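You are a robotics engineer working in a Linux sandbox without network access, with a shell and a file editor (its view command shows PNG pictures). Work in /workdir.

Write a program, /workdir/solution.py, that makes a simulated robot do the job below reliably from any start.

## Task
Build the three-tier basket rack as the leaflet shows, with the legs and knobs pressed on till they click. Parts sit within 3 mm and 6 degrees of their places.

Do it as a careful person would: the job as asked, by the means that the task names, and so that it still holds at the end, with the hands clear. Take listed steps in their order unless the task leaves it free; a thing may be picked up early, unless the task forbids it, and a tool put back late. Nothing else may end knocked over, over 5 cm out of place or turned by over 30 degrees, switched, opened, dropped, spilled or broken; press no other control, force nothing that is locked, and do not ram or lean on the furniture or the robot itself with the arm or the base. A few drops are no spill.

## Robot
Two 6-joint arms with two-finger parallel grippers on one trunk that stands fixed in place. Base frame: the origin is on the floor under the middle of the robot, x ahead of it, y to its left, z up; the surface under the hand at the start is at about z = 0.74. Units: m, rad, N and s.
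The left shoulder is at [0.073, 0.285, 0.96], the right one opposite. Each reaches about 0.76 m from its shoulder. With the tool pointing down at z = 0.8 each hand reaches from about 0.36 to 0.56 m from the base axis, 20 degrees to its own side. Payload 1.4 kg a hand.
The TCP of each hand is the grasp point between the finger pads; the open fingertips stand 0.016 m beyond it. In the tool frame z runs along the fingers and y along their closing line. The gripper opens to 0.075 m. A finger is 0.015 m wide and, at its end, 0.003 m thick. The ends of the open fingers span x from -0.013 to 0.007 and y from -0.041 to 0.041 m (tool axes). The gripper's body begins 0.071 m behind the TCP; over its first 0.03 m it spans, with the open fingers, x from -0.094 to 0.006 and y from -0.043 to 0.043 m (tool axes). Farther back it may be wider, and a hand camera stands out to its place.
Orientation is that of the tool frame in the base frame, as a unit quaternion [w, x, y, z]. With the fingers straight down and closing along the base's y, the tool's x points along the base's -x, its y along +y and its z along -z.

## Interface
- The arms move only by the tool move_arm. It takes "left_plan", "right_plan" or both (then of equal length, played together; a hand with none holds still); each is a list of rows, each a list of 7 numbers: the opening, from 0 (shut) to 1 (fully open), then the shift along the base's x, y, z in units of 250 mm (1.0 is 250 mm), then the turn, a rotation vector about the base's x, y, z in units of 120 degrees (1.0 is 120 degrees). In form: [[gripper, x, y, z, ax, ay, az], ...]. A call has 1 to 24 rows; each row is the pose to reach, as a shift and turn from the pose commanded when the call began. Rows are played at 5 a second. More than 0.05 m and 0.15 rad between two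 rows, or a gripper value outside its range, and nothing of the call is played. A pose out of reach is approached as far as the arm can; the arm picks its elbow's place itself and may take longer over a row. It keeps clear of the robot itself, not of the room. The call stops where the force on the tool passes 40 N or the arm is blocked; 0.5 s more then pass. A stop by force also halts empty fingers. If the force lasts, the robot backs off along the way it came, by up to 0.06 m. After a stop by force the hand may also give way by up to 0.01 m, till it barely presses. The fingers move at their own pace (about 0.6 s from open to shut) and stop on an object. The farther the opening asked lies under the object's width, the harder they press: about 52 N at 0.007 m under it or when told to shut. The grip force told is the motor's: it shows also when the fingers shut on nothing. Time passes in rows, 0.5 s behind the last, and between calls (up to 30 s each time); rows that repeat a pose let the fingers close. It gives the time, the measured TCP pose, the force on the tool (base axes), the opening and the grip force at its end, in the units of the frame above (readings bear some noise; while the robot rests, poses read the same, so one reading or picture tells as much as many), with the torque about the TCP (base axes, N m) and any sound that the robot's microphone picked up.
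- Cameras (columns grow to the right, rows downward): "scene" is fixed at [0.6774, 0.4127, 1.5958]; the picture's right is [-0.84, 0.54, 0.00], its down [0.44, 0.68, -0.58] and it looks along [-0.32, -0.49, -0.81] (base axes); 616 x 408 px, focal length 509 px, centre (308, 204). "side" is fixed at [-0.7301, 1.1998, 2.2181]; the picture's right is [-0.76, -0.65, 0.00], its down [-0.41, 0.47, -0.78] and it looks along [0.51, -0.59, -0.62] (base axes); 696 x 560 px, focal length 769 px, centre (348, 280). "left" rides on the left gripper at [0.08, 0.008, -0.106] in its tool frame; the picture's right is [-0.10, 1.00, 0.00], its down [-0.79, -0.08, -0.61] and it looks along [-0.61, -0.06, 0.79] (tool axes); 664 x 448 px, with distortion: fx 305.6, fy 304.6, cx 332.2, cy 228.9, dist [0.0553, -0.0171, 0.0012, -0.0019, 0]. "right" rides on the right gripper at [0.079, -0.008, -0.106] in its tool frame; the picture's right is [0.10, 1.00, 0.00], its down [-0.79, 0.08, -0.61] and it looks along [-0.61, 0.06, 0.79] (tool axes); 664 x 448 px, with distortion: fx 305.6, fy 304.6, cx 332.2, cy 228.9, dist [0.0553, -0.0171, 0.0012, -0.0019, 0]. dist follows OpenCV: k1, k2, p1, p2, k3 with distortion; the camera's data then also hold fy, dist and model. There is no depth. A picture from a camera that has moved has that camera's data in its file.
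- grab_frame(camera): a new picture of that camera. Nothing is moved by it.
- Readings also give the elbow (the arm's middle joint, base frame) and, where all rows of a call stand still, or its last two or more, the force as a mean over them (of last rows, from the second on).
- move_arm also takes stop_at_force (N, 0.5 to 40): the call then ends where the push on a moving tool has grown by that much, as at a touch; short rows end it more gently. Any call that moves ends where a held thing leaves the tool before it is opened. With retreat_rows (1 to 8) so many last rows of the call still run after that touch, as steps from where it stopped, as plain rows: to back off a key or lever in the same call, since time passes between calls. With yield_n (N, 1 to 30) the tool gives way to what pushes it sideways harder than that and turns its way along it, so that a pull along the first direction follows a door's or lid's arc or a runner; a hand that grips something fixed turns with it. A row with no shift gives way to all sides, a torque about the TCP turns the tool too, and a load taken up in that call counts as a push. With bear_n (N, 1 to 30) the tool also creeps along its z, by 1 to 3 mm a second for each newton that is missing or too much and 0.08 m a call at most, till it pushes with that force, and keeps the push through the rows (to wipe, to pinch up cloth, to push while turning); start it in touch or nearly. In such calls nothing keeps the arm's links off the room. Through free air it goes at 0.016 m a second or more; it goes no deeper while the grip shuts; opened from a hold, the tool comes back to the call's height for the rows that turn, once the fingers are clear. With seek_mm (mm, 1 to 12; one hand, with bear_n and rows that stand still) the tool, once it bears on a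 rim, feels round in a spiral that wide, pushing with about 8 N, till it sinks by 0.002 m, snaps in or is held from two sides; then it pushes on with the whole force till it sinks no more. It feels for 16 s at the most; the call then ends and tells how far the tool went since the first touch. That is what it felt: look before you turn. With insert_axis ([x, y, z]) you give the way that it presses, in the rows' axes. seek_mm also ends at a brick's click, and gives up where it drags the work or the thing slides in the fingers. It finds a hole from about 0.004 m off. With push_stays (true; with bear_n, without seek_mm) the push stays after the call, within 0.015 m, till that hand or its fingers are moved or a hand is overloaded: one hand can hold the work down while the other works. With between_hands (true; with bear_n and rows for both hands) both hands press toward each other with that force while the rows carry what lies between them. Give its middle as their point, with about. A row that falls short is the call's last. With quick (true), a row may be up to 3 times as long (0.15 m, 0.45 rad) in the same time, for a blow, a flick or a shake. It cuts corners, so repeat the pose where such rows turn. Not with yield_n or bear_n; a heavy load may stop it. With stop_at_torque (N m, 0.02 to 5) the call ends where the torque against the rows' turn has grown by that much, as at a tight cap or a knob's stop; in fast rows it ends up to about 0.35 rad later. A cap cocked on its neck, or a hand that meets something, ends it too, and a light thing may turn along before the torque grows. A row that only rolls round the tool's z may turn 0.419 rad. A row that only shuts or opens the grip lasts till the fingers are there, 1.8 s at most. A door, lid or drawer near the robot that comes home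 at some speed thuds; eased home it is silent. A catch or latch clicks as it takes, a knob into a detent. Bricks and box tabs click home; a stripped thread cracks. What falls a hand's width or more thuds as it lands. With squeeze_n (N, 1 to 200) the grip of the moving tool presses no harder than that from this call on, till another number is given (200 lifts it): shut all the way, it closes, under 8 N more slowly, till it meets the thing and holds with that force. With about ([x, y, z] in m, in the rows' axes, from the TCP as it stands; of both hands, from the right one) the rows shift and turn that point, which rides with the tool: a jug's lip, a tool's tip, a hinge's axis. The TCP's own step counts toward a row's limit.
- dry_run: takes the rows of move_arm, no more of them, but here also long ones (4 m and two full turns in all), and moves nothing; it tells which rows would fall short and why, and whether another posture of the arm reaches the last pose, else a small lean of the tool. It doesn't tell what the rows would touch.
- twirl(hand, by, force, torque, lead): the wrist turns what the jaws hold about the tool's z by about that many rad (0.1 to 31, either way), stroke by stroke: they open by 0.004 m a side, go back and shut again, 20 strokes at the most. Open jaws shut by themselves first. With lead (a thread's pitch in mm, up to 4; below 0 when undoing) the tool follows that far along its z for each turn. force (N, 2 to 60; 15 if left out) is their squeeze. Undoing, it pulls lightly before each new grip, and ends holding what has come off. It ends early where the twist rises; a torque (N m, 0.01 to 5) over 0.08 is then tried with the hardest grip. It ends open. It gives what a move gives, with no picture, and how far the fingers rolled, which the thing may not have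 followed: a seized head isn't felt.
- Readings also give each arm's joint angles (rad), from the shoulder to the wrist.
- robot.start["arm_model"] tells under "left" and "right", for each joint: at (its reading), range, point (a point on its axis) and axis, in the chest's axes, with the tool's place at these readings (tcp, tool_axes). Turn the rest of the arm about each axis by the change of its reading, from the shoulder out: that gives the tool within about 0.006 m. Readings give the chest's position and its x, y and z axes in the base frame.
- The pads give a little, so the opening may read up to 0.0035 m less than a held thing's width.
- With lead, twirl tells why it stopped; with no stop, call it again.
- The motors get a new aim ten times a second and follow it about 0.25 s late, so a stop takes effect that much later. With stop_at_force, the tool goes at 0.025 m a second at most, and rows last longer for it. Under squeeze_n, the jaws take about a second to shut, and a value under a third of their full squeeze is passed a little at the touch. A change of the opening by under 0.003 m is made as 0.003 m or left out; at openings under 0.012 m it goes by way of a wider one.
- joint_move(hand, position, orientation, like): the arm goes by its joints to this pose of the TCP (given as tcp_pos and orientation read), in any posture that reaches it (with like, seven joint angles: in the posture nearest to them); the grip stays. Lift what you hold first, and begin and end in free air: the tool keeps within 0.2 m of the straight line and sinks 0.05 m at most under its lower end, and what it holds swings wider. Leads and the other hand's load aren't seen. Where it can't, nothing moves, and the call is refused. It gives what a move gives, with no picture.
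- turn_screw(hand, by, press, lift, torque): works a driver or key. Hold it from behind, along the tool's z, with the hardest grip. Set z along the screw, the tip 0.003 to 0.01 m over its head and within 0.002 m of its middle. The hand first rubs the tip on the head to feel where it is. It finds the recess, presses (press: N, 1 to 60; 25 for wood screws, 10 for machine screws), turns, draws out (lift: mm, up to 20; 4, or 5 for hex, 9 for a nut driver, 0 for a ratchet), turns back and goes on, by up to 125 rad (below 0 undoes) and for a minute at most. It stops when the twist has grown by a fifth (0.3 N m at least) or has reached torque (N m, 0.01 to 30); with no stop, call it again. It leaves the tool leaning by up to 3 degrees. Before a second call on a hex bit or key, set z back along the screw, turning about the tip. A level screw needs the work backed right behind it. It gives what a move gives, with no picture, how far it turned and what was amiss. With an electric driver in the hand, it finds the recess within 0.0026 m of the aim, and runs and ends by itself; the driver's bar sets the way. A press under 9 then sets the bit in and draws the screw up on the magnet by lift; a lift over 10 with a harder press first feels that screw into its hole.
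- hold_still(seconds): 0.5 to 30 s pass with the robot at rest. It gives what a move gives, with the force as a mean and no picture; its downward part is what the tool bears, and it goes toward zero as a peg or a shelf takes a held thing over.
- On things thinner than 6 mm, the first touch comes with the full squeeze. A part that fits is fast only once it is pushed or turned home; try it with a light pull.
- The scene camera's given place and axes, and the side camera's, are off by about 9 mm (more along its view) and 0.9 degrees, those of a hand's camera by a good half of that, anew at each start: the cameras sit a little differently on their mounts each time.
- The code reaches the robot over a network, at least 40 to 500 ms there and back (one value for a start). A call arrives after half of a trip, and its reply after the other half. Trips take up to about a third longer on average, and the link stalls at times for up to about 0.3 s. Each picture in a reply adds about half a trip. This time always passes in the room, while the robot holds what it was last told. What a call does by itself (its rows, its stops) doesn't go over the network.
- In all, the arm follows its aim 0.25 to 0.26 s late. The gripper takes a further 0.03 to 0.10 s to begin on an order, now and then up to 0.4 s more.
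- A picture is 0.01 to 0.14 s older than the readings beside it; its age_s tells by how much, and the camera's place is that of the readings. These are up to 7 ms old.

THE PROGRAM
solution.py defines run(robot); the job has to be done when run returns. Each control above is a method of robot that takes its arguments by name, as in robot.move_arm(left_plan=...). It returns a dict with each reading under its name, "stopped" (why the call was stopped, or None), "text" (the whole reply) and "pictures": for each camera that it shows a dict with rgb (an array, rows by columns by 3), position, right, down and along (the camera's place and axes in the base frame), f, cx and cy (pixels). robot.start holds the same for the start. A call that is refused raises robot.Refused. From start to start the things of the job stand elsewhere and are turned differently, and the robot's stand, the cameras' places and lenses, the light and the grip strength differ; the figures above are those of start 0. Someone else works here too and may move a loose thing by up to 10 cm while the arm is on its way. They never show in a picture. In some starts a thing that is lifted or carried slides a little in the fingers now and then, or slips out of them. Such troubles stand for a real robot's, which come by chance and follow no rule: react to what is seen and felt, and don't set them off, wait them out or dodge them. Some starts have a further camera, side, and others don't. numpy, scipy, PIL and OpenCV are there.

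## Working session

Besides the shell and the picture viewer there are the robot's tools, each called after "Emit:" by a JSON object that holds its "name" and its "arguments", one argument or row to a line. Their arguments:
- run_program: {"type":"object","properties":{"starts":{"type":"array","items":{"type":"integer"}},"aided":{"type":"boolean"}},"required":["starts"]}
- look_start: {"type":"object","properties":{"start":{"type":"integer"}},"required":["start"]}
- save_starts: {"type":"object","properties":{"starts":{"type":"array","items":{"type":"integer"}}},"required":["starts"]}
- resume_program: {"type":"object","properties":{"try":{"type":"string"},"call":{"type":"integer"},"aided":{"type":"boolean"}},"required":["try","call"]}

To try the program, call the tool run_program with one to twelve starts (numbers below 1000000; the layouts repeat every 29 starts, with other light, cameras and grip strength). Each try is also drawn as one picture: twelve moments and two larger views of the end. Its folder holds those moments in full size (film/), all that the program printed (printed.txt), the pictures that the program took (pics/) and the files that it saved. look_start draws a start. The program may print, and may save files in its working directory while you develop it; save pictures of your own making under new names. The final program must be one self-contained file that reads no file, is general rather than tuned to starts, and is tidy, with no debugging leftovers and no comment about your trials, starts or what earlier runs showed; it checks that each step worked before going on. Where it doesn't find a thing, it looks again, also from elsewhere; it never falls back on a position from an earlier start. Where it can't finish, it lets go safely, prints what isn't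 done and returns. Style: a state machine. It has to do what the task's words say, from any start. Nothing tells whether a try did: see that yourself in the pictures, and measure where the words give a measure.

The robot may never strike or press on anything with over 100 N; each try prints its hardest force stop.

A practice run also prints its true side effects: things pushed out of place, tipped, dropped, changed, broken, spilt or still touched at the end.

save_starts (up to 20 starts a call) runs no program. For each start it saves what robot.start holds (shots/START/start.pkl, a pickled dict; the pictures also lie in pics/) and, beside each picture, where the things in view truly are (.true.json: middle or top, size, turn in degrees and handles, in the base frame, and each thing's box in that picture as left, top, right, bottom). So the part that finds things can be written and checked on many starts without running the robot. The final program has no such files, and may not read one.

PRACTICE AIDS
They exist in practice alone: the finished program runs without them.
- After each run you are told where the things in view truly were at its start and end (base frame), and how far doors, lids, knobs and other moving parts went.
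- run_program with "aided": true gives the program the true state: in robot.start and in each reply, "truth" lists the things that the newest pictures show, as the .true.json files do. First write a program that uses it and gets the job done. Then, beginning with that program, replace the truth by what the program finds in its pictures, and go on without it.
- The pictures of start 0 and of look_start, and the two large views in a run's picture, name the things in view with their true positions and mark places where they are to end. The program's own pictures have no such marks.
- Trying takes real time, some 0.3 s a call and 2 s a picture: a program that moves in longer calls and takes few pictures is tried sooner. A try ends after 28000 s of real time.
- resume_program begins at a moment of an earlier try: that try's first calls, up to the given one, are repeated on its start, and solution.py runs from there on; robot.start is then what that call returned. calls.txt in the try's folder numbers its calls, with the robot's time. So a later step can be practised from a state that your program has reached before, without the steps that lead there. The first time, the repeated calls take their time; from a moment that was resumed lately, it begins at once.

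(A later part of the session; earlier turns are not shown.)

```bash
cd /workdir; cat src/i_plan.py
```

```text
# ---------------------------------------------------------------- planning

STANDOFF = 0.045
CAMERA = np.array([0.08, 0, -0.106])
RANDOM = np.random.default_rng(1)


class Stance:
    """An arm with a grasp on a part: the part's pose, the arm's angles, how much this is disliked, the part or seat
    that it is at, angles that it passes on its way in and out, and points that what it moves will pass."""

    def __init__(self, arm, grasp, place, q, cost, sweep=()):
        self.arm, self.grasp, self.place, self.q, self.cost = arm, grasp, place, q, cost
        self.tool = place @ grasp.tool
        self.at, self.sweep, self.swept = None, np.array([q, *sweep]), NO_LOAD

    def balls(self):
        centres, radii = self.arm.balls(self.sweep, self.grasp.opening)
        return np.vstack([*centres, self.swept]), np.append(np.tile(radii, len(centres)), np.zeros(len(self.swept)))

    def clearance(self, shape, place):
        centres, radii = self.balls()
        return (shape.distance(apply(inv(place), centres)) - radii).min()


class Stroke(Stance):
    """The shut fingers come down on the far side of a part and rake it nearer. The tool goes through four poses."""

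    def __init__(self, arm, part, tools, sweep, cost):
        super().__init__(arm, Grasp(inv(part.world()) @ tools[1], 0, 0), part.world(), sweep[1], cost, sweep)
        self.tools = tools
        self.swept = apply(pose(tools[2, :3, 3] - tools[1, :3, 3] + 5 * MM * EZ) @ part.world(), part.kind.skin)


class Drag(Stance):
    """The fingers pinch a wall of the rack's top basket and slide the whole rack over the bench."""

    def __init__(self, take, shift, end, cost):
        super().__init__(take.arm, take.grasp, take.place, take.q, take.cost + cost, [*take.sweep, end])
        self.at, self.shift = take.at, shift
        rim = apply(take.at.chain()[-1].world(), BASKET.skin * [1.04, 1.06, 0]) + 0.01 * EZ
        self.swept = np.vstack([rim + share * shift for share in np.linspace(0.25, 1, 7)])


class Plan:
    """How a part gets to a goal: taken up, perhaps given to the other hand and received there, and put in place.
    A plan with no put is a stroke or a drag."""

    def __init__(self, take, put=None, give=None, receive=None):
        self.take, self.put, self.give, self.receive = take, put, give, receive
        self.cost = take.cost + (put.cost if put else 0) + (1.5 + give.cost + receive.cost if give else 0)


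def backed(tools, distance):
    return tools @ pose(-distance * EZ)


def raised(tools, height):
    return pose(height * EZ) @ tools


def strain(q, slack):
    """How much a posture is disliked."""
    return 0.04 / np.maximum(slack, 0.02) + 0.15 * q[..., 4] ** 2 + 0.04 * q[..., 5] ** 2


class Planner:
    """Finds stances, hand-overs and routes at which the arms are clear of the world and of each other."""

    def __init__(self, world):
        self.world = world
        self.pairs = {}

    def stances(self, arm, grasps, places, rise, skip, mating=False, press=0.0):
        """For each grasp that the arm can take on a part, and raise it with, the best stance. The places are poses of
        the part that look alike. When mating, the camera must see under the part; press is a force to be exerted."""
        tools = places[None] @ np.array([grasp.tool for grasp in grasps])[:, None]
        which, spin = np.nonzero(tools[..., 2, 2] < -0.45)
        tools = tools[which, spin]
        q, slack = arm.solve(tools)
        ok = slack > 0.1
        which, spin, tools, q, slack = (a[ok] for a in (which, spin, tools, q, slack))
        up, up_slack = arm.solve(raised(tools, rise))
        back, back_slack = arm.solve(backed(tools, STANDOFF))
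        slack = np.minimum(slack, np.minimum(up_slack, back_slack) + 0.06)
        if press:
            slack = np.minimum(slack, arm.slack(q + arm.pushing(q, places[0, :3, 3], -press * EZ)) + 0.1)
        cost = strain(q, slack) + 1.5 * (1 + tools[:, 2, 2]) + np.array([grasp.cost for grasp in grasps])[which]
        if mating:
            sight = unit(tools[:, :3, :3] @ CAMERA + 0.04 * EZ)
            cost += [8, 4, 12] @ np.maximum([sight[:, 2] - 0.8, 0.4 - slack, 0.65 - np.minimum(q, up)[:, 2]], 0)
        order = [k for k in np.argsort(cost) if slack[k] > 0.1]
        queues, best = {}, {}
        for k in order:
            queues.setdefault(which[k], []).append(k)
        parked = arm.other.balls(arm.other.parking, OPEN)
        apart, shut = np.array([(grasp.opening, grasp.width) for grasp in grasps]).T
        for rank in (0, 1, 3, 6, 10):
            chosen = np.array([queue[rank] for j, queue in queues.items() if len(queue) > rank
                               and (j not in best or cost[queue[rank]] + 0.15 < best[j].cost)], int)
            room = np.full(len(chosen), 0.02)
            for angles, openings, spare in ((q, apart, 0), ((2 * q + back) / 3, apart, MM), (back, apart, 6 * MM),
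                                            (up, apart, MM), (q, shut, -MM)):
                ok = room > 1.5 * MM
                if ok.any():
                    balls = arm.balls(angles[chosen[ok]], openings[which[chosen[ok]]])
                    room[ok] = np.minimum(room[ok], self.world.room(*balls, skip, parked, 0.02 + spare) - spare)
            for k, clear in zip(chosen, room):
                total = cost[k] + 1.2 * MM / max(clear, MM) - 0.03
                if clear > 1.5 * MM and total < (best[which[k]].cost if which[k] in best else np.inf):
                    best[which[k]] = Stance(arm, grasps[which[k]], places[spin[k]], q[k], total, (back[k], up[k]))
        return sorted(best.values(), key=lambda stance: stance.cost)

    def strokes(self, arm, part, skip):
        """The strokes with which an arm can rake a part toward its foot. A leg that points at the arm, with its far end
        about out of reach, may be pushed round by its near end."""
        middle = part.middle() * [1, 1, 0]
        outward = (middle - arm.foot) * [1, 1, 0]
        found, along = self.strokes_from(arm, part, middle, unit(outward), skip), part.world()[:3, 2]
        if part.kind is LEG and abs(along @ unit(outward)) > 0.85 and np.linalg.norm(outward) > 0.685:
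            along = along * np.sign(along @ outward)
            for side in (-1, 1):
                for stroke in self.strokes_from(arm, part, middle - 0.018 * along, side * cross(EZ, along), skip):
                    stroke.cost += 1.5 + 0.3 * (side * middle[1] < 0)
                    found.append(stroke)
        return found

    def strokes_from(self, arm, part, point, outward, skip):
        """The strokes that come from a direction and cross a part at a point. Fingers that lie flat can only roll a
        round part, and must stop before their tips have passed its top."""
        top = apply(part.world(), part.shape.corners)[:, 2].max()
        line = np.arange(-part.shape.radius, part.shape.radius, MM)
        depths = part.shape.distance(apply(inv(part.world()), point + (top - 3 * MM) * EZ + line[:, None] * outward))
        ridge = line[depths < max(depths.min(), 0) + MM]
        hollows = [at for at in ridge[0] + [0.012, 0.025, 0.05]
                   if at < ridge[-1] and np.interp(at, line, depths) > 5 * MM]
        beyond, tilt, roll, pull, dip = (grid.ravel() for grid in np.meshgrid(
            hollows + list(ridge[-1] + np.array([2, 5, 9, 13, 18]) * MM), np.arange(20, 67, 3) * DEG,
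            np.array([-100, -90, -70, -35, 0, 35, 70, 90, 100]) * DEG, [0.06, 0.035, 0.016], [0.025, 0.008]))
        azimuth = math.atan2(*(point - arm.foot)[1::-1])
        axes = turns(azimuth, 2) @ turns(math.pi - tilt, 1) @ turns(roll, 2)
        bottoms = gripper_balls(poses(np.zeros(3), axes), 0.0)[..., 2] - HAND[:, 3]
        low = np.maximum(top - dip, TABLE + 4 * MM)
        points = point + beyond[:, None] * outward - 14 * MM * axes[..., 2] * [1, 1, 0]
        points[:, 2] = low - bottoms[:, HAND[:, 2] > 0].min(1)
        lift, back = (top + 0.015 - low)[:, None] * EZ, pull[:, None] * outward
        tools = poses(np.stack([points + lift, points, points - back, points - back + lift], 1), axes[:, None])
        q, slack = arm.solve(tools)
        knuckles = points[:, 2] + bottoms[:, HAND[:, 2] < -0.025].min(1)
        ok = (slack.min(1) > 0.04) & (knuckles > np.maximum(low - 6 * MM, TABLE + 7 * MM))
        if ridge[-1] - ridge[0] < 0.025:
            ok &= (tilt < 52 * DEG) | (pull < 2 * (beyond - ridge.mean()) - 6 * MM)
        ok &= (tilt > 52 * DEG) | (pull > 0.03) & (dip > 0.02)
        cost = (4.5 + 1.5 * tilt + 20 * np.minimum(beyond.max() - beyond, 0.03) - 25 * pull - 20 * dip
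                + 0.3 * strain(q[:, 1], slack.min(1)))
        order = [k for k in np.argsort(cost) if ok[k]]
        parked, found = arm.other.balls(arm.other.parking, OPEN), []
        rack = ([body for body in self.world.parts if body.built] + self.world.ghosts)[:1]
        for k in order[:20] + order[20::len(order) // 30 + 1]:
            stroke = Stroke(arm, part, tools[k], q[k], cost[k])
            if (all(body.shape.distance(apply(inv(body.world()), stroke.swept)).min() > 0.025 for body in rack)
                    and self.world.room(*stroke.balls(), skip, parked) > 2 * MM):
                found.append(stroke)
        return found

    def drags(self, takes, shift, cost, skip):
        """The drags by this shift that start with one of these takes of the rack's top basket."""
        drags, skip = [], skip + [part for part in self.world.parts if part.built]
        for take in takes[:12]:
            q, slack = take.arm.solve(pose(shift) @ np.array([take.tool, backed(take.tool, STANDOFF)]))
            drag = Drag(take, shift, q[0], cost + strain(q, slack).max())
            if slack.min() > 0.1 and self.world.room(*drag.balls(), skip) > 2 * MM:
                drags.append(drag)
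        return sorted(drags, key=lambda drag: drag.cost)

    def connect(self, kind, takes, puts, skip, passing=True):
        """The best plan from any of the takes to any of the puts."""
        direct = [Plan(take, put) for take in takes for put in puts if take.grasp is put.grasp and take.arm is put.arm]
        best = min(direct, key=lambda plan: plan.cost, default=None)
        for arm in self.world.arms if passing else ():
            gives = [take for take in takes if take.arm is arm][:45]
            receives = [put for put in puts if put.arm is not arm][:30]
            if gives and receives:
                best = self.hand_over(kind, gives, receives, skip, best)
        return best

    def meetings(self, kind, first, second):
        """The poses, in the first hand's axes, at which a second hand can take a part from it, and their tightness."""
        if (first, second) not in self.pairs:
            tools = inv(first.tool) @ kind.spins[::3 if kind.fold > 2 else 1] @ second.tool
            room = np.full(len(tools), FAR)
            moments = (0, first.opening, 0), (0, first.width, 0.015), (0.015, first.opening, 0)
            for giver_back, opening, taker_back in moments:
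                ok = room > 3 * MM
                if ok.any():
                    giver = gripper_balls(pose(-giver_back * EZ), opening)
                    taker = gripper_balls(backed(tools[ok], taker_back), second.opening)
                    gaps = ball_room(taker.reshape(-1, 3), giver, HAND[:, 3]).reshape(ok.sum(), -1) - HAND[:, 3]
                    room[ok] = np.minimum(room[ok], gaps.min(1))
            self.pairs[first, second] = [(tool, 4 * MM / clear) for tool, clear in zip(tools, room) if clear > 3 * MM]
        return self.pairs[first, second]

    def offers(self, arm, skip):
        """Tool poses at which an arm may hold something out to the other one, with their angles and costs."""
        n = 2500
        points = RANDOM.uniform([0.27, -0.2, 0.83], [0.46, 0.2, 1.08], (n, 3))
        azimuth = np.arctan2(points[:, 1] - arm.foot[1], points[:, 0] - arm.foot[0])
        tilt, swing, roll = RANDOM.uniform([-10, -50, -105], [85, 50, 105], (n, 3)).T * DEG
        tools = poses(points, turns(azimuth, 2) @ turns(math.pi - tilt, 1) @ turns(swing, 0) @ turns(roll, 2))
        q, slack = arm.solve(tools)
        slack = np.minimum(slack, arm.solve(backed(tools, STANDOFF))[1] + 0.06)
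        cost = strain(q, slack) + 4 * (points[:, 2] - 0.83) + 8 * np.maximum(0.33 - points[:, 0], 0)
        for body in self.world.standing():
            if body.kind is BASKET and body not in skip:
                local = np.abs(apply(inv(body.world()), points))
                cost += 0.7 * ((local[:, 0] < 0.125) & (local[:, 1] < 0.095))
        best = [k for k in np.argsort(cost) if slack[k] > 0.15][:1200]
        ok = self.world.room(*arm.balls(q[best], 0.04), skip) > 0.025
        return tools[best][ok], q[best][ok], cost[best][ok]

    def hand_over(self, kind, takes, puts, skip, best):
        """A plan by way of the other hand, if there is one that beats the best so far."""
        giver, taker = takes[0].arm, puts[0].arm
        pairs = sorted(((take, put) for take in takes for put in puts), key=lambda pair: pair[0].cost + pair[1].cost)
        offers, budget = None, 500
        for take, put in pairs:
            base = take.cost + put.cost + 1.5
            if budget < 0 or (best and base + 1.2 > best.cost):
                break
            for relative, tightness in self.meetings(kind, take.grasp, put.grasp):
                tools, qs, costs = offers = offers or self.offers(giver, skip)
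                budget -= 4 if best else 1
                likely = np.flatnonzero(tools[:, 2, :3] @ relative[:3, 2] < 0.1)
                q, slack = taker.solve(tools[likely] @ relative)
                back, back_slack = taker.solve(backed(tools[likely] @ relative, STANDOFF))
                slack = np.minimum(slack, back_slack + 0.06)
                extra = strain(q, slack) + tightness
                total = np.where(slack > 0.15, base + costs[likely] + extra, np.inf)
                for k in np.argsort(total)[:3]:
                    if total[k] >= (best.cost if best else np.inf):
                        break
                    place = tools[likely[k]] @ inv(take.grasp.tool)
                    holding = giver.balls(qs[likely[k]], take.grasp.width, apply(inv(take.grasp.tool), kind.skin))
                    coming = taker.balls(np.array([q[k], back[k]]), put.grasp.opening)
                    bare = giver.balls(qs[likely[k]], take.grasp.width)
                    if (self.world.room(*holding, skip) > 0.025 and self.world.room(*coming, skip).min() > 0.02
                            and self.world.room(*coming, skip, bare).min() > 3 * MM):
                        received = tools[likely[k]] @ relative @ inv(put.grasp.tool)
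                        best = Plan(take, put, Stance(giver, take.grasp, place, qs[likely[k]], costs[likely[k]]),
                                    Stance(taker, put.grasp, received, q[k], extra[k]))
                        break
        return best

    def lifted(self, arm, q, height):
        """Angles that hold the tool higher, and nearer to the arm's foot if they must."""
        tool = arm.tool(q)
        inward = unit((arm.foot - tool[:3, 3]) * [1, 1, 0])
        for pull in (0, 0.25, 0.5, 1):
            angles, slack = arm.solve(pose(height * (EZ + pull * inward)) @ tool)
            if slack > 0.04:
                return angles
        return q - [0, 2 * height, 0, 0, 0, 0]

    def clearing(self, arm, opening):
        """The arm's angles, or else angles over them, at which the fingers can go to this opening and meet nothing."""
        fingers, openings = HAND[:, 4] != 0, np.linspace(arm.width, opening, 9)
        for q in [arm.q] + [self.lifted(arm, arm.q, height) for height in (0.02, 0.04, 0.08)]:
            if self.world.room(gripper_balls(arm.tool(q), openings)[:, fingers], HAND[fingers, 3]).min() > 7 * MM:
                return q
        return arm.parking

    def route(self, arm, goal, opening, skip=(), margin=0.02):
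        """Angles that lead the arm and its load to the goal with room to spare, or None."""
        start, load = arm.q, arm.load()
        other = arm.other.balls(arm.other.q, arm.other.opening, arm.other.load())
        tips, radii = arm.balls(np.array([start, goal]), opening, load)
        ends = self.world.room(tips, radii, skip, other) - 1.5 * MM

        def clear(corners):
            centres = arm.balls(spaced(corners, 0.03), opening, load)[0]
            gone, left = (np.linalg.norm(centres[:, :8] - tip[:8], axis=2).max(1) for tip in tips)
            needed = np.minimum(margin, np.minimum(ends[0] + 0.15 * gone, ends[1] + 0.15 * left))
            return (self.world.room(centres, radii, skip, other) >= needed).all()

        def exits(q):
            backs = arm.solve(np.array([backed(arm.tool(q), distance) for distance in (0.05, 0.1)]))
            return ([[]] + [[self.lifted(arm, q, height)] for height in (0.04, 0.08, 0.14, 0.22)]
                    + [[self.lifted(arm, q, 0.03), self.lifted(arm, q, height)] for height in (0.1, 0.2)]
                    + [[angles] for angles, slack in zip(*backs) if slack > 0.04])

        outs = [[start] + way for way in exits(start) if not way or clear([start] + way)]
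        ins = [way[::-1] + [goal] for way in exits(goal) if not way or clear(way[::-1] + [goal])]
        options = sorted((a + b for a in outs for b in ins), key=length_of)
        for corners in options[:30]:
            if clear(corners):
                return corners
        corners = self.wander(arm, outs, ins, clear)
        return corners if corners or margin < 0.01 else self.route(arm, goal, opening, skip, 0.008)

    @staticmethod
    def wander(arm, outs, ins, clear):
        """Grow ways at random from both ends of a route till two of them meet, and cut needless corners."""
        ends = np.array([outs[0][0], ins[0][-1], arm.parking])
        low = np.maximum(ends.min(0) - [0.4, 0.6, 0.3, 0.6, 0.4, 0.4], arm.limits[:, 0] + 0.1)
        high = np.minimum(ends.max(0) + 0.4, arm.limits[:, 1] - 0.1)
        trees = [list(outs), [way[::-1] for way in ins]]
        for turn in range(300):
            aim, reached = RANDOM.uniform(low, high), []
            for tree in trees[::(-1) ** turn]:
                way = min(tree, key=lambda way: length_of([way[-1], aim]))
                if not reached:
                    aim = way[-1] + (aim - way[-1]) * min(RANDOM.uniform(0.08, 0.6) / length_of([way[-1], aim]), 1)
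                if abs(aim[4]) > 1.25 or aim[2] < 0.3 or not clear([way[-1], aim]):
                    break
                reached.append(way + [aim])
                tree.append(reached[-1])
            if len(reached) == 2:
                corners = trees[0][-1] + trees[1][-1][-2::-1]
                for k in range(len(corners) - 2, 0, -1):
                    if clear([corners[k - 1], corners[k + 1]]):
                        del corners[k]
                return corners
        return None


LEVERS = np.array([1.0, 1.0, 0.8, 0.55, 0.45, 0.35])


def length_of(corners):
    return np.linalg.norm(np.diff(corners, axis=0) * LEVERS, axis=1).sum()


def spaced(corners, step):
    """Angles along a path of corners, at most a step apart."""
    path = [np.asarray(corners[0])]
    for a, b in zip(corners, corners[1:]):
        n = int(length_of([a, b]) / step) + 1
        path += [a + (b - a) * (k + 1) / n for k in range(n)]
```

```bash
cd /workdir; cat src/l_hands.py
```

```text
# ---------------------------------------------------------------- the rack

PITCH = 101.2 * MM
STUD = 12 * MM
HOVER = 20 * MM
PRESSES = (19, 23, 27, 31)


class Seat(Node):
    """Where a part is to go. Over the last `depth` of its way down it slides on to what is there; with a `drop` it
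    is let go that much too high. A cup is brought in sideways, along its seat's y, till it leans on the wall. The
    guide is the seat of the basket that can be seen beyond the held part."""

    def __init__(self, kind, colour, place, parent=None, depth=0.0, drop=0.0):
        super().__init__(place, parent)
        self.kind, self.colour, self.depth, self.drop = kind, colour, depth, drop
        self.ghost = Part(kind, colour, np.eye(4), self)
        self.part = None
        self.rise = depth + HOVER * (1.5 if kind is BASKET and parent else 1)
        self.clicks = parent is not None and kind in (LEG, KNOB)
        self.sideways = EY * (parent is not None and kind is CUP)
        self.guide = None if kind is BASKET else parent

    def takes(self, part):
        return (self.kind, self.colour) == (part.kind, part.colour)

    def admits(self, grasp):
        """Whether no fingertip goes ahead of a part that is brought in sideways."""
        return (gripper_balls(grasp.tool, grasp.width)[HAND[:, 2] > 0] @ self.sideways).max() < 23 * MM

    def over(self, height, short=0.0):
        return raised(self.world() @ pose(-short * self.sideways), height + self.drop)


def leaflet():
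    """The leaflet's steps, each a list of seats. The first seat is the rack's site on the bench."""
    steps, basket = [], None
    for colour, post in zip(TIERS, [(LEG, "white"), (LEG, "white"), (KNOB, "black")]):
        basket = Seat(BASKET, colour, pose(PITCH * EZ), basket, STUD if basket else 0.0)
        steps += [[basket], [Seat(DIVIDER, "white", flat_pose(0, 0, FLOOR, 90 * DEG), basket, 36 * MM)],
                  [Seat(*post, pose(point), basket, STUD) for point in POSTS]]
    ends = [flat_pose(end * 113 * MM, 0, 0, end * 90 * DEG) for end in (-1, 1)]
    return steps + [[Seat(CUP, "blue", place, basket, 16 * MM) for place in ends]]


# ---------------------------------------------------------------- what the hands do

ARM_PLAY = np.array([1.5 * MM] * 3 + [0.3 * DEG] * 3)
PINCH_PLAY = np.array([3 * MM, 0.4 * MM, 3 * MM, 0.7 * DEG, 4 * DEG, 0.7 * DEG])
EDGE_ON_PLAY = PINCH_PLAY * [0.001, 1, 0.001, 1, 0.001, 1]
SLIDES = lattice((9, 0.75), 0, (9, 1.5), 0, (15, 1.875), 0)
WIDE_SLIDES = lattice((24, 1.5), 0, (24, 3), 0, (60, 3.75), 0)
SHIFTS = lattice((9, 1), (9, 1), (9, 1.5), 0, 0, 0)
END_FOR_END = pose(66 * MM * EZ, turns(math.pi, 1))
SKIDS = lattice((24, 1.5), (24, 1.5), 0, 0, 0, (6, 1.5))


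def lift_of(part):
    return 0.03 if part.world()[2, 3] > TABLE + 4 * MM and part.kind in (DIVIDER, BASKET, CUP) else 0.02


class Hands:
    """Carries out the moves of a plan, and raises Trouble where a picture or a reading belies one."""

    def __init__(self, rig, world, planner, mover, scout):
        self.rig, self.world, self.planner, self.mover, self.scout = rig, world, planner, mover, scout

    def take(self, stance):
        """Look at a part from close by, grip it and lift it."""
        arm, grasp, part = stance.arm, stance.grasp, stance.at
        arm.trim = np.eye(4)
        for _ in range(3):
            before = stance.tool
            self.mover.travel(arm, arm.angles(backed(before, STANDOFF)), grasp.opening, shake=0.75)
            self.scout.focus(arm, part)
            place = part.kind.nearest_spin(part.world(), stance.place)
            stances = self.planner.stances(arm, [grasp], place[None], lift_of(part), [part])
            if not stances:
                raise Trouble(f"there is no room to grip the {part.kind.name} that way")
            stance = stances[0]
            log("restance", gap(stance.tool, before) * S6)
            if size_of(gap(stance.tool, before)) < 8 * MM:
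                break
        lift = lift_of(part)
        self.close(arm, part, grasp, stance.place)
        self.mover.glide(arm, raised(arm.node.place, lift))
        arm.trim = np.eye(4)
        arm.update()
        if part.kind is BASKET:
            self.find_held(self.rig.look(arm), arm)

    def rake(self, stroke):
        """Look at a part from close by, rake it nearer and look for it again."""
        arm, part = stroke.arm, stroke.at
        arm.trim = np.eye(4)
        self.mover.travel(arm, stroke.sweep[1], 0.0, shake=0.75)
        self.scout.focus(arm, part, 0.4)
        strokes = self.planner.strokes(arm, part, [part])
        if not strokes:
            raise Trouble(f"there is no room to rake the {part.kind.name} nearer")
        stroke = min(strokes, key=lambda new: new.cost + 30 * size_of(gap(new.tool, stroke.tool)))
        self.mover.travel(arm, stroke.sweep[1], shake=0.75)
        self.scout.forget(part)
        self.mover.glide(arm, *stroke.tools[1:3], step=4 * MM)
        log("raked", gap(arm.node.place, stroke.tools[2]) * S6, arm.force)
        self.mover.glide(arm, stroke.tools[3], shake=0.75)
        self.scout.observe(self.rig.look(arm))

    def drag(self, drag):
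        """Pinch the rack's top basket, slide the rack and find it again."""
        arm, basket, site = drag.arm, drag.at, drag.at.chain()[-1]
        arm.trim, arm.grasp = np.eye(4), drag.grasp
        self.mover.travel(arm, arm.angles(backed(drag.tool, STANDOFF)), drag.grasp.opening, shake=0.75)
        self.sight(arm, basket.parent, held=False)
        self.pinch(arm, basket, drag.grasp, BASKET.nearest_spin(basket.world(), drag.place))
        start = arm.node.place
        try:
            self.mover.glide(arm, pose(drag.shift) @ start, shake=0.5, step=3 * MM)
        finally:
            log("dragged", gap(arm.node.place, pose(drag.shift) @ start) * S6)
            site.place = BASKET.level(arm.node.place @ inv(start) @ site.place, site.place)
            self.let_go(arm)
        self.sight(arm, basket.parent, held=False)

    def pinch(self, arm, part, grasp, place):
        """Move in and shut the fingers on a part that is at this pose."""
        tool = place @ grasp.tool
        self.mover.glide(arm, backed(tool, 0.025), tool, shake=0.625)
        log("at grasp", gap(arm.node.place, tool) * S6)
        if self.mover.home_in(arm, tool) < 12 * MM:
            self.rig.grip(arm, 0.0)
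        log("closed", arm.width * 1e3, grasp.width * 1e3)
        if not max(grasp.width - 4.5 * MM, MM) < arm.width < grasp.width + 2 * MM:
            self.rig.grip(arm, grasp.opening)
            self.mover.glide(arm, backed(arm.node.place, STANDOFF))
            raise Trouble(f"the fingers didn't get the {part.kind.name}")

    def close(self, arm, part, grasp, place):
        """Pinch a part, which from now on rides with the hand."""
        self.pinch(arm, part, grasp, place)
        self.world.remove(part)
        self.world.parts.append(part)
        part.credit(1.0)
        off = gap(inv(arm.node.place) @ place @ grasp.tool, np.eye(4))
        arm.pinch.place = nudge(np.eye(4), off * [1, 0, 1, 0, 1, 0])
        part.place, part.parent = inv(grasp.tool), arm.pinch
        arm.held, arm.grasp = part, grasp

    def hand_over(self, give, receive):
        """One hand holds the part out, and the other takes it."""
        giver, taker, part = give.arm, receive.arm, give.arm.held
        self.mover.travel(giver, give.q, shake=0.75)
        self.sight(giver)
        taker.trim = np.eye(4)
        place = part.kind.nearest_spin(part.world(), receive.place)
        q = taker.angles(backed(place @ receive.grasp.tool, STANDOFF))
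        self.mover.travel(taker, q, receive.grasp.opening, shake=0.75)
        view = self.rig.look(taker)
        before = giver.node.place  # DEV
        seen = locate(view, [part], {giver.node: 1.5 * ARM_PLAY}, self.world.bodies() + giver.gripper(), (SHIFTS, 3))
        log("  pass fit", gap(giver.node.place, before) * S6, f"shown {seen.shown:.2f} score {seen.score:.2f} edges {seen.edges:.2f}")
        show(view, [part], giver.gripper())
        if seen.edges < MADE_OUT or seen.shown < 0.3:
            raise Trouble(f"the {taker.side} hand can't make out the {part.kind.name}")
        giver.trim = giver.node.place @ inv(giver.tool(giver.q))
        self.close(taker, part, receive.grasp, part.kind.nearest_spin(part.world(), receive.place))
        self.let_go(giver)
        self.mover.park(giver)

    def let_go(self, arm):
        """Open the fingers and draw them back."""
        arm.held, arm.sag = None, SAG
        self.rig.grip(arm, arm.grasp.opening)
        self.mover.glide(arm, backed(arm.node.place, STANDOFF))

    def holding(self, arm):
        """The stance of an arm with the grasp that it turns out to have."""
        part = arm.held
        arm.grasp = Grasp(inv(arm.pinch.place @ part.place), arm.grasp.width, 0)
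        arm.pinch.place, part.place = np.eye(4), inv(arm.grasp.tool)
        stance = Stance(arm, arm.grasp, part.world(), arm.q, 0)
        stance.at = part
        return stance

    def find_held(self, view, arm):
        """Find how the part lies in the fingers, and return the play it was given, or None if it can't be made out.
        A hand sees its own divider only edge-on."""
        part, play, searches = arm.held, PINCH_PLAY, (SLIDES, WIDE_SLIDES)
        if part.kind is BASKET:
            searches = (3, 30) + searches
        elif part.kind is DIVIDER:
            play, searches = EDGE_ON_PLAY, (3,)
        before = arm.pinch.place  # DEV
        seen = locate(view, [part], {arm.pinch: play}, self.world.bodies(), searches)
        log("  held", part.kind.name, f"shown {seen.shown:.2f} score {seen.score:.2f} edges {seen.edges:.2f}", gap(arm.pinch.place, before) * S6)
        if part.kind is LEG and seen.edges < 0.78:
            self.turn_round(view, arm, seen)
        if size_of(gap(arm.pinch.place, np.eye(4))) > 9 * MM:
            show(view, [part], self.world.bodies())
            raise Trouble(f"the {part.kind.name} has slid in the fingers")
        return play if seen.edges > MADE_OUT or part.kind is DIVIDER else None

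    def turn_round(self, view, arm, seen):
        """Check that a held leg doesn't fit a picture much better end for end."""
        leg, priors = arm.held, (arm.pinch.place, arm.held.place)
        arm.pinch.place, leg.place = np.eye(4), leg.place @ END_FOR_END
        turned = locate(view, [leg], {arm.pinch: PINCH_PLAY}, self.world.bodies(), (SLIDES,))
        log("  turned", f"shown {turned.shown:.2f} score {turned.score:.2f} edges {turned.edges:.2f}")
        if turned.edges > max(seen.edges + 0.15, 0.77) and turned.score > seen.score:
            raise Trouble("the leg lies the other way round in the fingers")
        arm.pinch.place, leg.place = priors

    def look_across(self, arm, seat):
        """Have the other hand look at the face of a divider held over its seat, to find how it lies in the fingers."""
        view = self.scout.face(arm.other, arm.held, arm.held.world()[:3, 1])
        self.mover.park(arm.other)
        others = self.world.bodies() + arm.fingers()
        log("  across view", bool(view))
        if view and locate(view, [seat.parent.part], {view: 2 * ARM_PLAY}, others, (12, 3, SKIDS)).edges > MADE_OUT:
            before = arm.pinch.place  # DEV
            locate(view, [arm.held], {arm.pinch: PINCH_PLAY}, others, (SLIDES, WIDE_SLIDES), 0.65)
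            seen = Evidence(view, arm.held, others)  # DEV
            log("  ACROSS", f"facing {unit(arm.held.middle() - view.world()[:3, 3]) @ arm.held.world()[:3, 1]:.2f} shown {seen.shown:.2f} score {seen.score:.2f} edges {seen.edges:.2f}", gap(arm.pinch.place, before) * S6)
            show(view, [arm.held, seat.parent.part], others)

    def find_rack(self, view, arm, basket):
        """Find where the hand is by a basket of the rack. Returns the play of what was moved, and the parts to see."""
        free = {basket.chain()[-1]: loose(3 * MM, 2 * DEG, *RIGID), arm.node: ARM_PLAY}
        free.setdefault(basket, loose(0.5 * MM, 0.3 * DEG, 0.5 * MM, 0.3 * DEG))
        parts = sorted((part for part in self.world.parts if part.built and basket in part.chain()),
                       key=lambda part: part is not basket.part)
        priors = [node.place for node in free]  # DEV
        seen = locate(view, parts[:1], free, self.world.bodies(), (12, 3, 30, SKIDS), 0.45)
        log("  rack", f"shown {seen.shown:.2f} score {seen.score:.2f} edges {seen.edges:.2f}", [gap(n.place, p) * S6 for n, p in zip(free, priors)])
        if max(seen.edges, seen.score - 0.07) < MADE_OUT:
            show(view, parts, self.world.bodies())
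            raise Lost(f"the {basket.colour} basket isn't where it was", arm, basket)
        return free, parts

    def sight(self, arm, basket=None, held=True):
        """Find in a picture how the part lies in the fingers, and where the hand is by the basket on a seat."""
        view = self.rig.look(arm)
        if held and (play := self.find_held(view, arm)) is None:
            show(view, [arm.held], self.world.bodies())
            raise Trouble(f"the {arm.held.kind.name} in the fingers can't be made out")
        free, bodies = self.find_rack(view, arm, basket) if basket else ({}, [])
        if held:
            free[arm.pinch], bodies = play, [arm.held] + bodies
        Fit([view], free, bodies, self.world.bodies(), reach=3)
        arm.trim = arm.node.place @ inv(arm.tool(arm.q))
        show(view, bodies, self.world.bodies())

    def tool_for(self, arm, place):
        """The tool's pose that has the held part at a pose that looks like this one."""
        return arm.held.kind.nearest_spin(place, arm.held.world()) @ inv(arm.pinch.place @ arm.held.place)

    def miss(self, arm, place):
        return gap(arm.held.world(), arm.held.kind.nearest_spin(place, arm.held.world()))

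    def hover(self, stance):
        """Carry the part to just over its seat."""
        arm, seat = stance.arm, stance.at
        place = seat.kind.nearest_spin(seat.over(seat.rise, 12 * MM), stance.place)
        self.mover.travel(arm, arm.angles(place @ inv(arm.pinch.place @ arm.held.place)), shake=1.0)
        if seat.kind is BASKET:
            arm.sag = np.clip(arm.q - arm.aim, -0.06, 0.06)

    def lay(self, stance):
        """Set the held part down on the bench."""
        arm, part, seat = stance.arm, stance.arm.held, stance.at
        self.hover(stance)
        self.find_held(self.rig.look(arm), arm)
        self.mover.glide(arm, self.tool_for(arm, seat.over(4 * MM)))
        self.mover.glide(arm, self.tool_for(arm, seat.over(-1.5 * MM)), shake=0.5, step=3 * MM)
        log("laid", self.miss(arm, seat.over(0)) * S6)
        if self.miss(arm, seat.over(0))[2] > 7 * MM:
            self.withdraw(arm, seat)
            raise Trouble(f"something lies under the {part.kind.name}")
        resting = part.kind.nearest_spin(seat.world(), part.world())
        part.place, part.parent = part.kind.level(part.world(), resting), None
        self.let_go(arm)
        self.scout.focus(arm, part)

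    def peek(self, arm, seat):
        """Look past a held basket, from wherever nearby most of the rack's top shows."""
        view, centre = self.rig.look(arm), self.tool_for(arm, seat.over(seat.rise))
        others, here, options = self.world.bodies(), arm.node.place, []
        below = [part for part in self.world.parts if part.built and seat.parent in part.chain()]
        for shift in np.vstack([ring(0, 0, 0, radius, 12) for radius in (0.04, 0.06, 0.08, 0.1)]):
            q, slack = arm.solve(inv(arm.trim) @ pose(shift) @ centre)
            passing = arm.balls(spaced([arm.q, q], 0.03)[1:], arm.width, arm.load())
            if slack > 0.05 and self.world.room(*passing).min() > 6 * MM:
                arm.node.place = pose(shift) @ centre
                count = sum(len(view.outline(part, others)[0]) for part in below)
                options.append((min(count, 550) - 2500 * np.linalg.norm(shift), arm.node.place))
        arm.node.place = here
        log("peek", max([round(count) for count, _ in options] + [-999]))
        self.mover.glide(arm, max(options, key=lambda option: option[0], default=(0, centre))[1], shake=1.0)
        self.sight(arm, seat.parent)
        self.mover.glide(arm, self.tool_for(arm, seat.over(seat.rise - 5 * MM)))

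    def align(self, arm, seat, dither):
        """Bring the part to just over where it starts to slide on, and say whether nothing kept it from there."""
        for _ in range(3):
            self.mover.glide(arm, self.tool_for(arm, dither @ seat.over(seat.depth + 4 * MM, 5 * MM)), shake=1.0)
            sag = np.clip(arm.q - arm.aim, -0.06, 0.06)
            self.sight(arm, seat.guide)
            miss = self.miss(arm, dither @ seat.over(seat.depth + 4 * MM, 5 * MM))
            log("aligned", miss * S6)
            if size_of(miss * [1, 1, 0.3, 0.5, 0.5, 1]) < 1.1 * MM:
                break
            arm.sag = (arm.sag + sag) / 2
        return seat.kind is BASKET or np.linalg.norm(miss[:3]) < 6.5 * MM

    def sink(self, arm, seat, dither, start, end):
        """Lower the part gently from one height to another, wiggle it if it sticks, and say whether it got there."""
        above, tool = (self.tool_for(arm, dither @ seat.over(height, -2 * MM)) for height in (start, end))
        self.mover.glide(arm, above, tool, step=2.5 * MM)
        log("down", end * 1e3, self.miss(arm, seat.world()) * S6, arm.force)
        point = (arm.node.place[:3, 3] + seat.world()[:3, 3]) / 2 if seat.kind is BASKET else seat.world()[:3, 3]
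        nudging = -(0.5 if end else 3.5) * EZ
        self.rig.push(arm, arm.angles(tool), point, nudging, shake=0.7)
        log("nudged", self.miss(arm, seat.world()) * S6, arm.force)
        stuck = self.miss(arm, seat.over(end))[2]
        if stuck < 7 * MM:
            return True
        for way in 4.5 * MM * self.bearings(arm, seat):
            self.rig.push(arm, arm.angles(pose(way + (stuck - 6 * MM) * EZ) @ tool), point, -EZ, shake=0.7)
            log("wiggled", self.miss(arm, seat.world()) * S6, arm.force)
            if self.miss(arm, seat.over(end))[2] < stuck - 3 * MM:
                self.rig.push(arm, arm.angles(tool), point, nudging, shake=0.7)
                break
        return self.miss(arm, seat.over(end))[2] < 7 * MM

    def enter(self, arm, seat, dither):
        """Lower the part, a long way in stages, and say whether a picture shows that it went on."""
        heights = [seat.depth + 3 * MM] + [23 * MM, 12 * MM] * (seat.kind is DIVIDER) + [0]
        for start, end in zip(heights, heights[1:]):
            if not self.sink(arm, seat, dither, start, end):
                break
        self.sight(arm, seat.guide, held=not seat.clicks and seat.kind is not DIVIDER)
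        miss = self.miss(arm, seat.world())
        log("seen", miss * S6)
        return (np.linalg.norm(miss[:3] * ([0.6, 0.6, 1] if seat.clicks else 1)) < 6 * MM
                and np.linalg.norm(miss[3:]) < (2.5 if seat.kind is BASKET else 7) * DEG)

    @staticmethod
    def bearings(arm, seat):
        """Four level directions; the first two lie along the camera's line of sight, where it judges worst."""
        along = unit((seat.world()[:3, 3] - apply(arm.node.place, CAMERA)) * [1, 1, 0])
        return np.array([-along, along, cross(along, EZ), cross(EZ, along)])

    def slide_on(self, arm, seat):
        """Try till the part goes on, each time a little aside of the last."""
        clicks = self.rig.clicks
        for way in [np.zeros(3)] * (2 if seat.kind is DIVIDER else 1) + list(self.bearings(arm, seat)):
            self.sight(arm, seat.guide)
            if seat.kind is BASKET:
                self.peek(arm, seat)
            elif seat.kind is DIVIDER:
                self.look_across(arm, seat)
                self.sight(arm, seat.guide)
            dither = pose(2.5 * MM * way)
            entered = self.align(arm, seat, dither) and self.enter(arm, seat, dither)
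            if entered or seat.clicks and self.rig.clicks > clicks:
                return
            if seat.kind is DIVIDER and self.miss(arm, seat.world())[2] < seat.depth - 6 * MM:
                self.unwedge(arm, seat)
            self.withdraw(arm, seat)
        raise Trouble(f"the {seat.kind.name} won't go on")

    def unwedge(self, arm, seat):
        """Set straight a divider that went in askew, lest it take the basket along when it is drawn out."""
        self.look_across(arm, seat)
        self.mover.glide(arm, self.tool_for(arm, seat.over(self.miss(arm, seat.world())[2])), shake=1.0, step=2.5 * MM)

    def withdraw(self, arm, seat):
        height = seat.rise - max(self.miss(arm, seat.over(0))[2], 0)
        if height > 3 * MM:
            self.mover.glide(arm, raised(arm.node.place, height), shake=0.75)

    def press(self, arm, seat, clicks):
        """Press harder and harder till the part clicks. The push leans toward the rack's middle, lest the rack tip."""
        point, site = seat.world()[:3, 3], seat.chain()[-1].world()[:3, 3]
        way = unit(unit((site - point) * [1, 1, 0]) * 0.1 - EZ)
        q = arm.angles(raised(arm.node.place, -self.miss(arm, seat.world())[2]))
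        for force in PRESSES:
            self.rig.push(arm, q, point, force * way)
            log("pressed", force, self.rig.clicks - clicks, self.miss(arm, seat.world()) * S6)
            if self.rig.clicks > clicks:
                return
        raise Trouble(f"the {seat.kind.name} doesn't click")

    def mate(self, stance):
        """Slide the held part on to its seat, press it home if it is to click, and let go."""
        arm, part, seat = stance.arm, stance.arm.held, stance.at
        self.hover(stance)
        clicks = self.rig.clicks
        try:
            self.slide_on(arm, seat)
            if seat.clicks:
                self.press(arm, seat, clicks)
        except Trouble:
            if not (seat.clicks and self.rig.clicks > clicks):
                if arm.held:
                    self.withdraw(arm, seat)
                    if seat.clicks:  # pressing may have shifted the rack
                        self.sight(arm, seat.guide, held=False)
                raise
        part.place, part.parent = seat.kind.nearest_spin(seat.world(), part.world()), None
        arm.held = None

    def check(self, arm, part, seat):
        """Whether a picture shows the part on its seat; None if it doesn't show the part."""
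        view, others = self.rig.look(arm), self.world.bodies()
        free, bodies = self.find_rack(view, arm, seat.guide) if seat.guide else ({}, [])
        part.place = seat.kind.nearest_spin(seat.world(), part.place)
        play = loose(2 * MM, 2 * DEG, 2 * MM, 2 * DEG)
        seen = locate(view, [part], {part: play}, others, (3, SHIFTS) + (30,) * (part.colour != "white"))
        Fit([view], {part: play, **free}, [part] + bodies, others, reach=3)
        miss = gap(part.place, seat.kind.nearest_spin(seat.world(), part.place))
        log("CHECK", part.kind.name, f"shown {seen.shown:.2f} score {seen.score:.2f} edges {seen.edges:.2f}", miss * S6)
        show(view, [part] + bodies, others)
        if seen.edges > MADE_OUT:
            return bool((np.abs(miss) < [4 * MM] * 3 + [(2 if seat.kind is BASKET else 5) * DEG] * 3).all())
        return None
```

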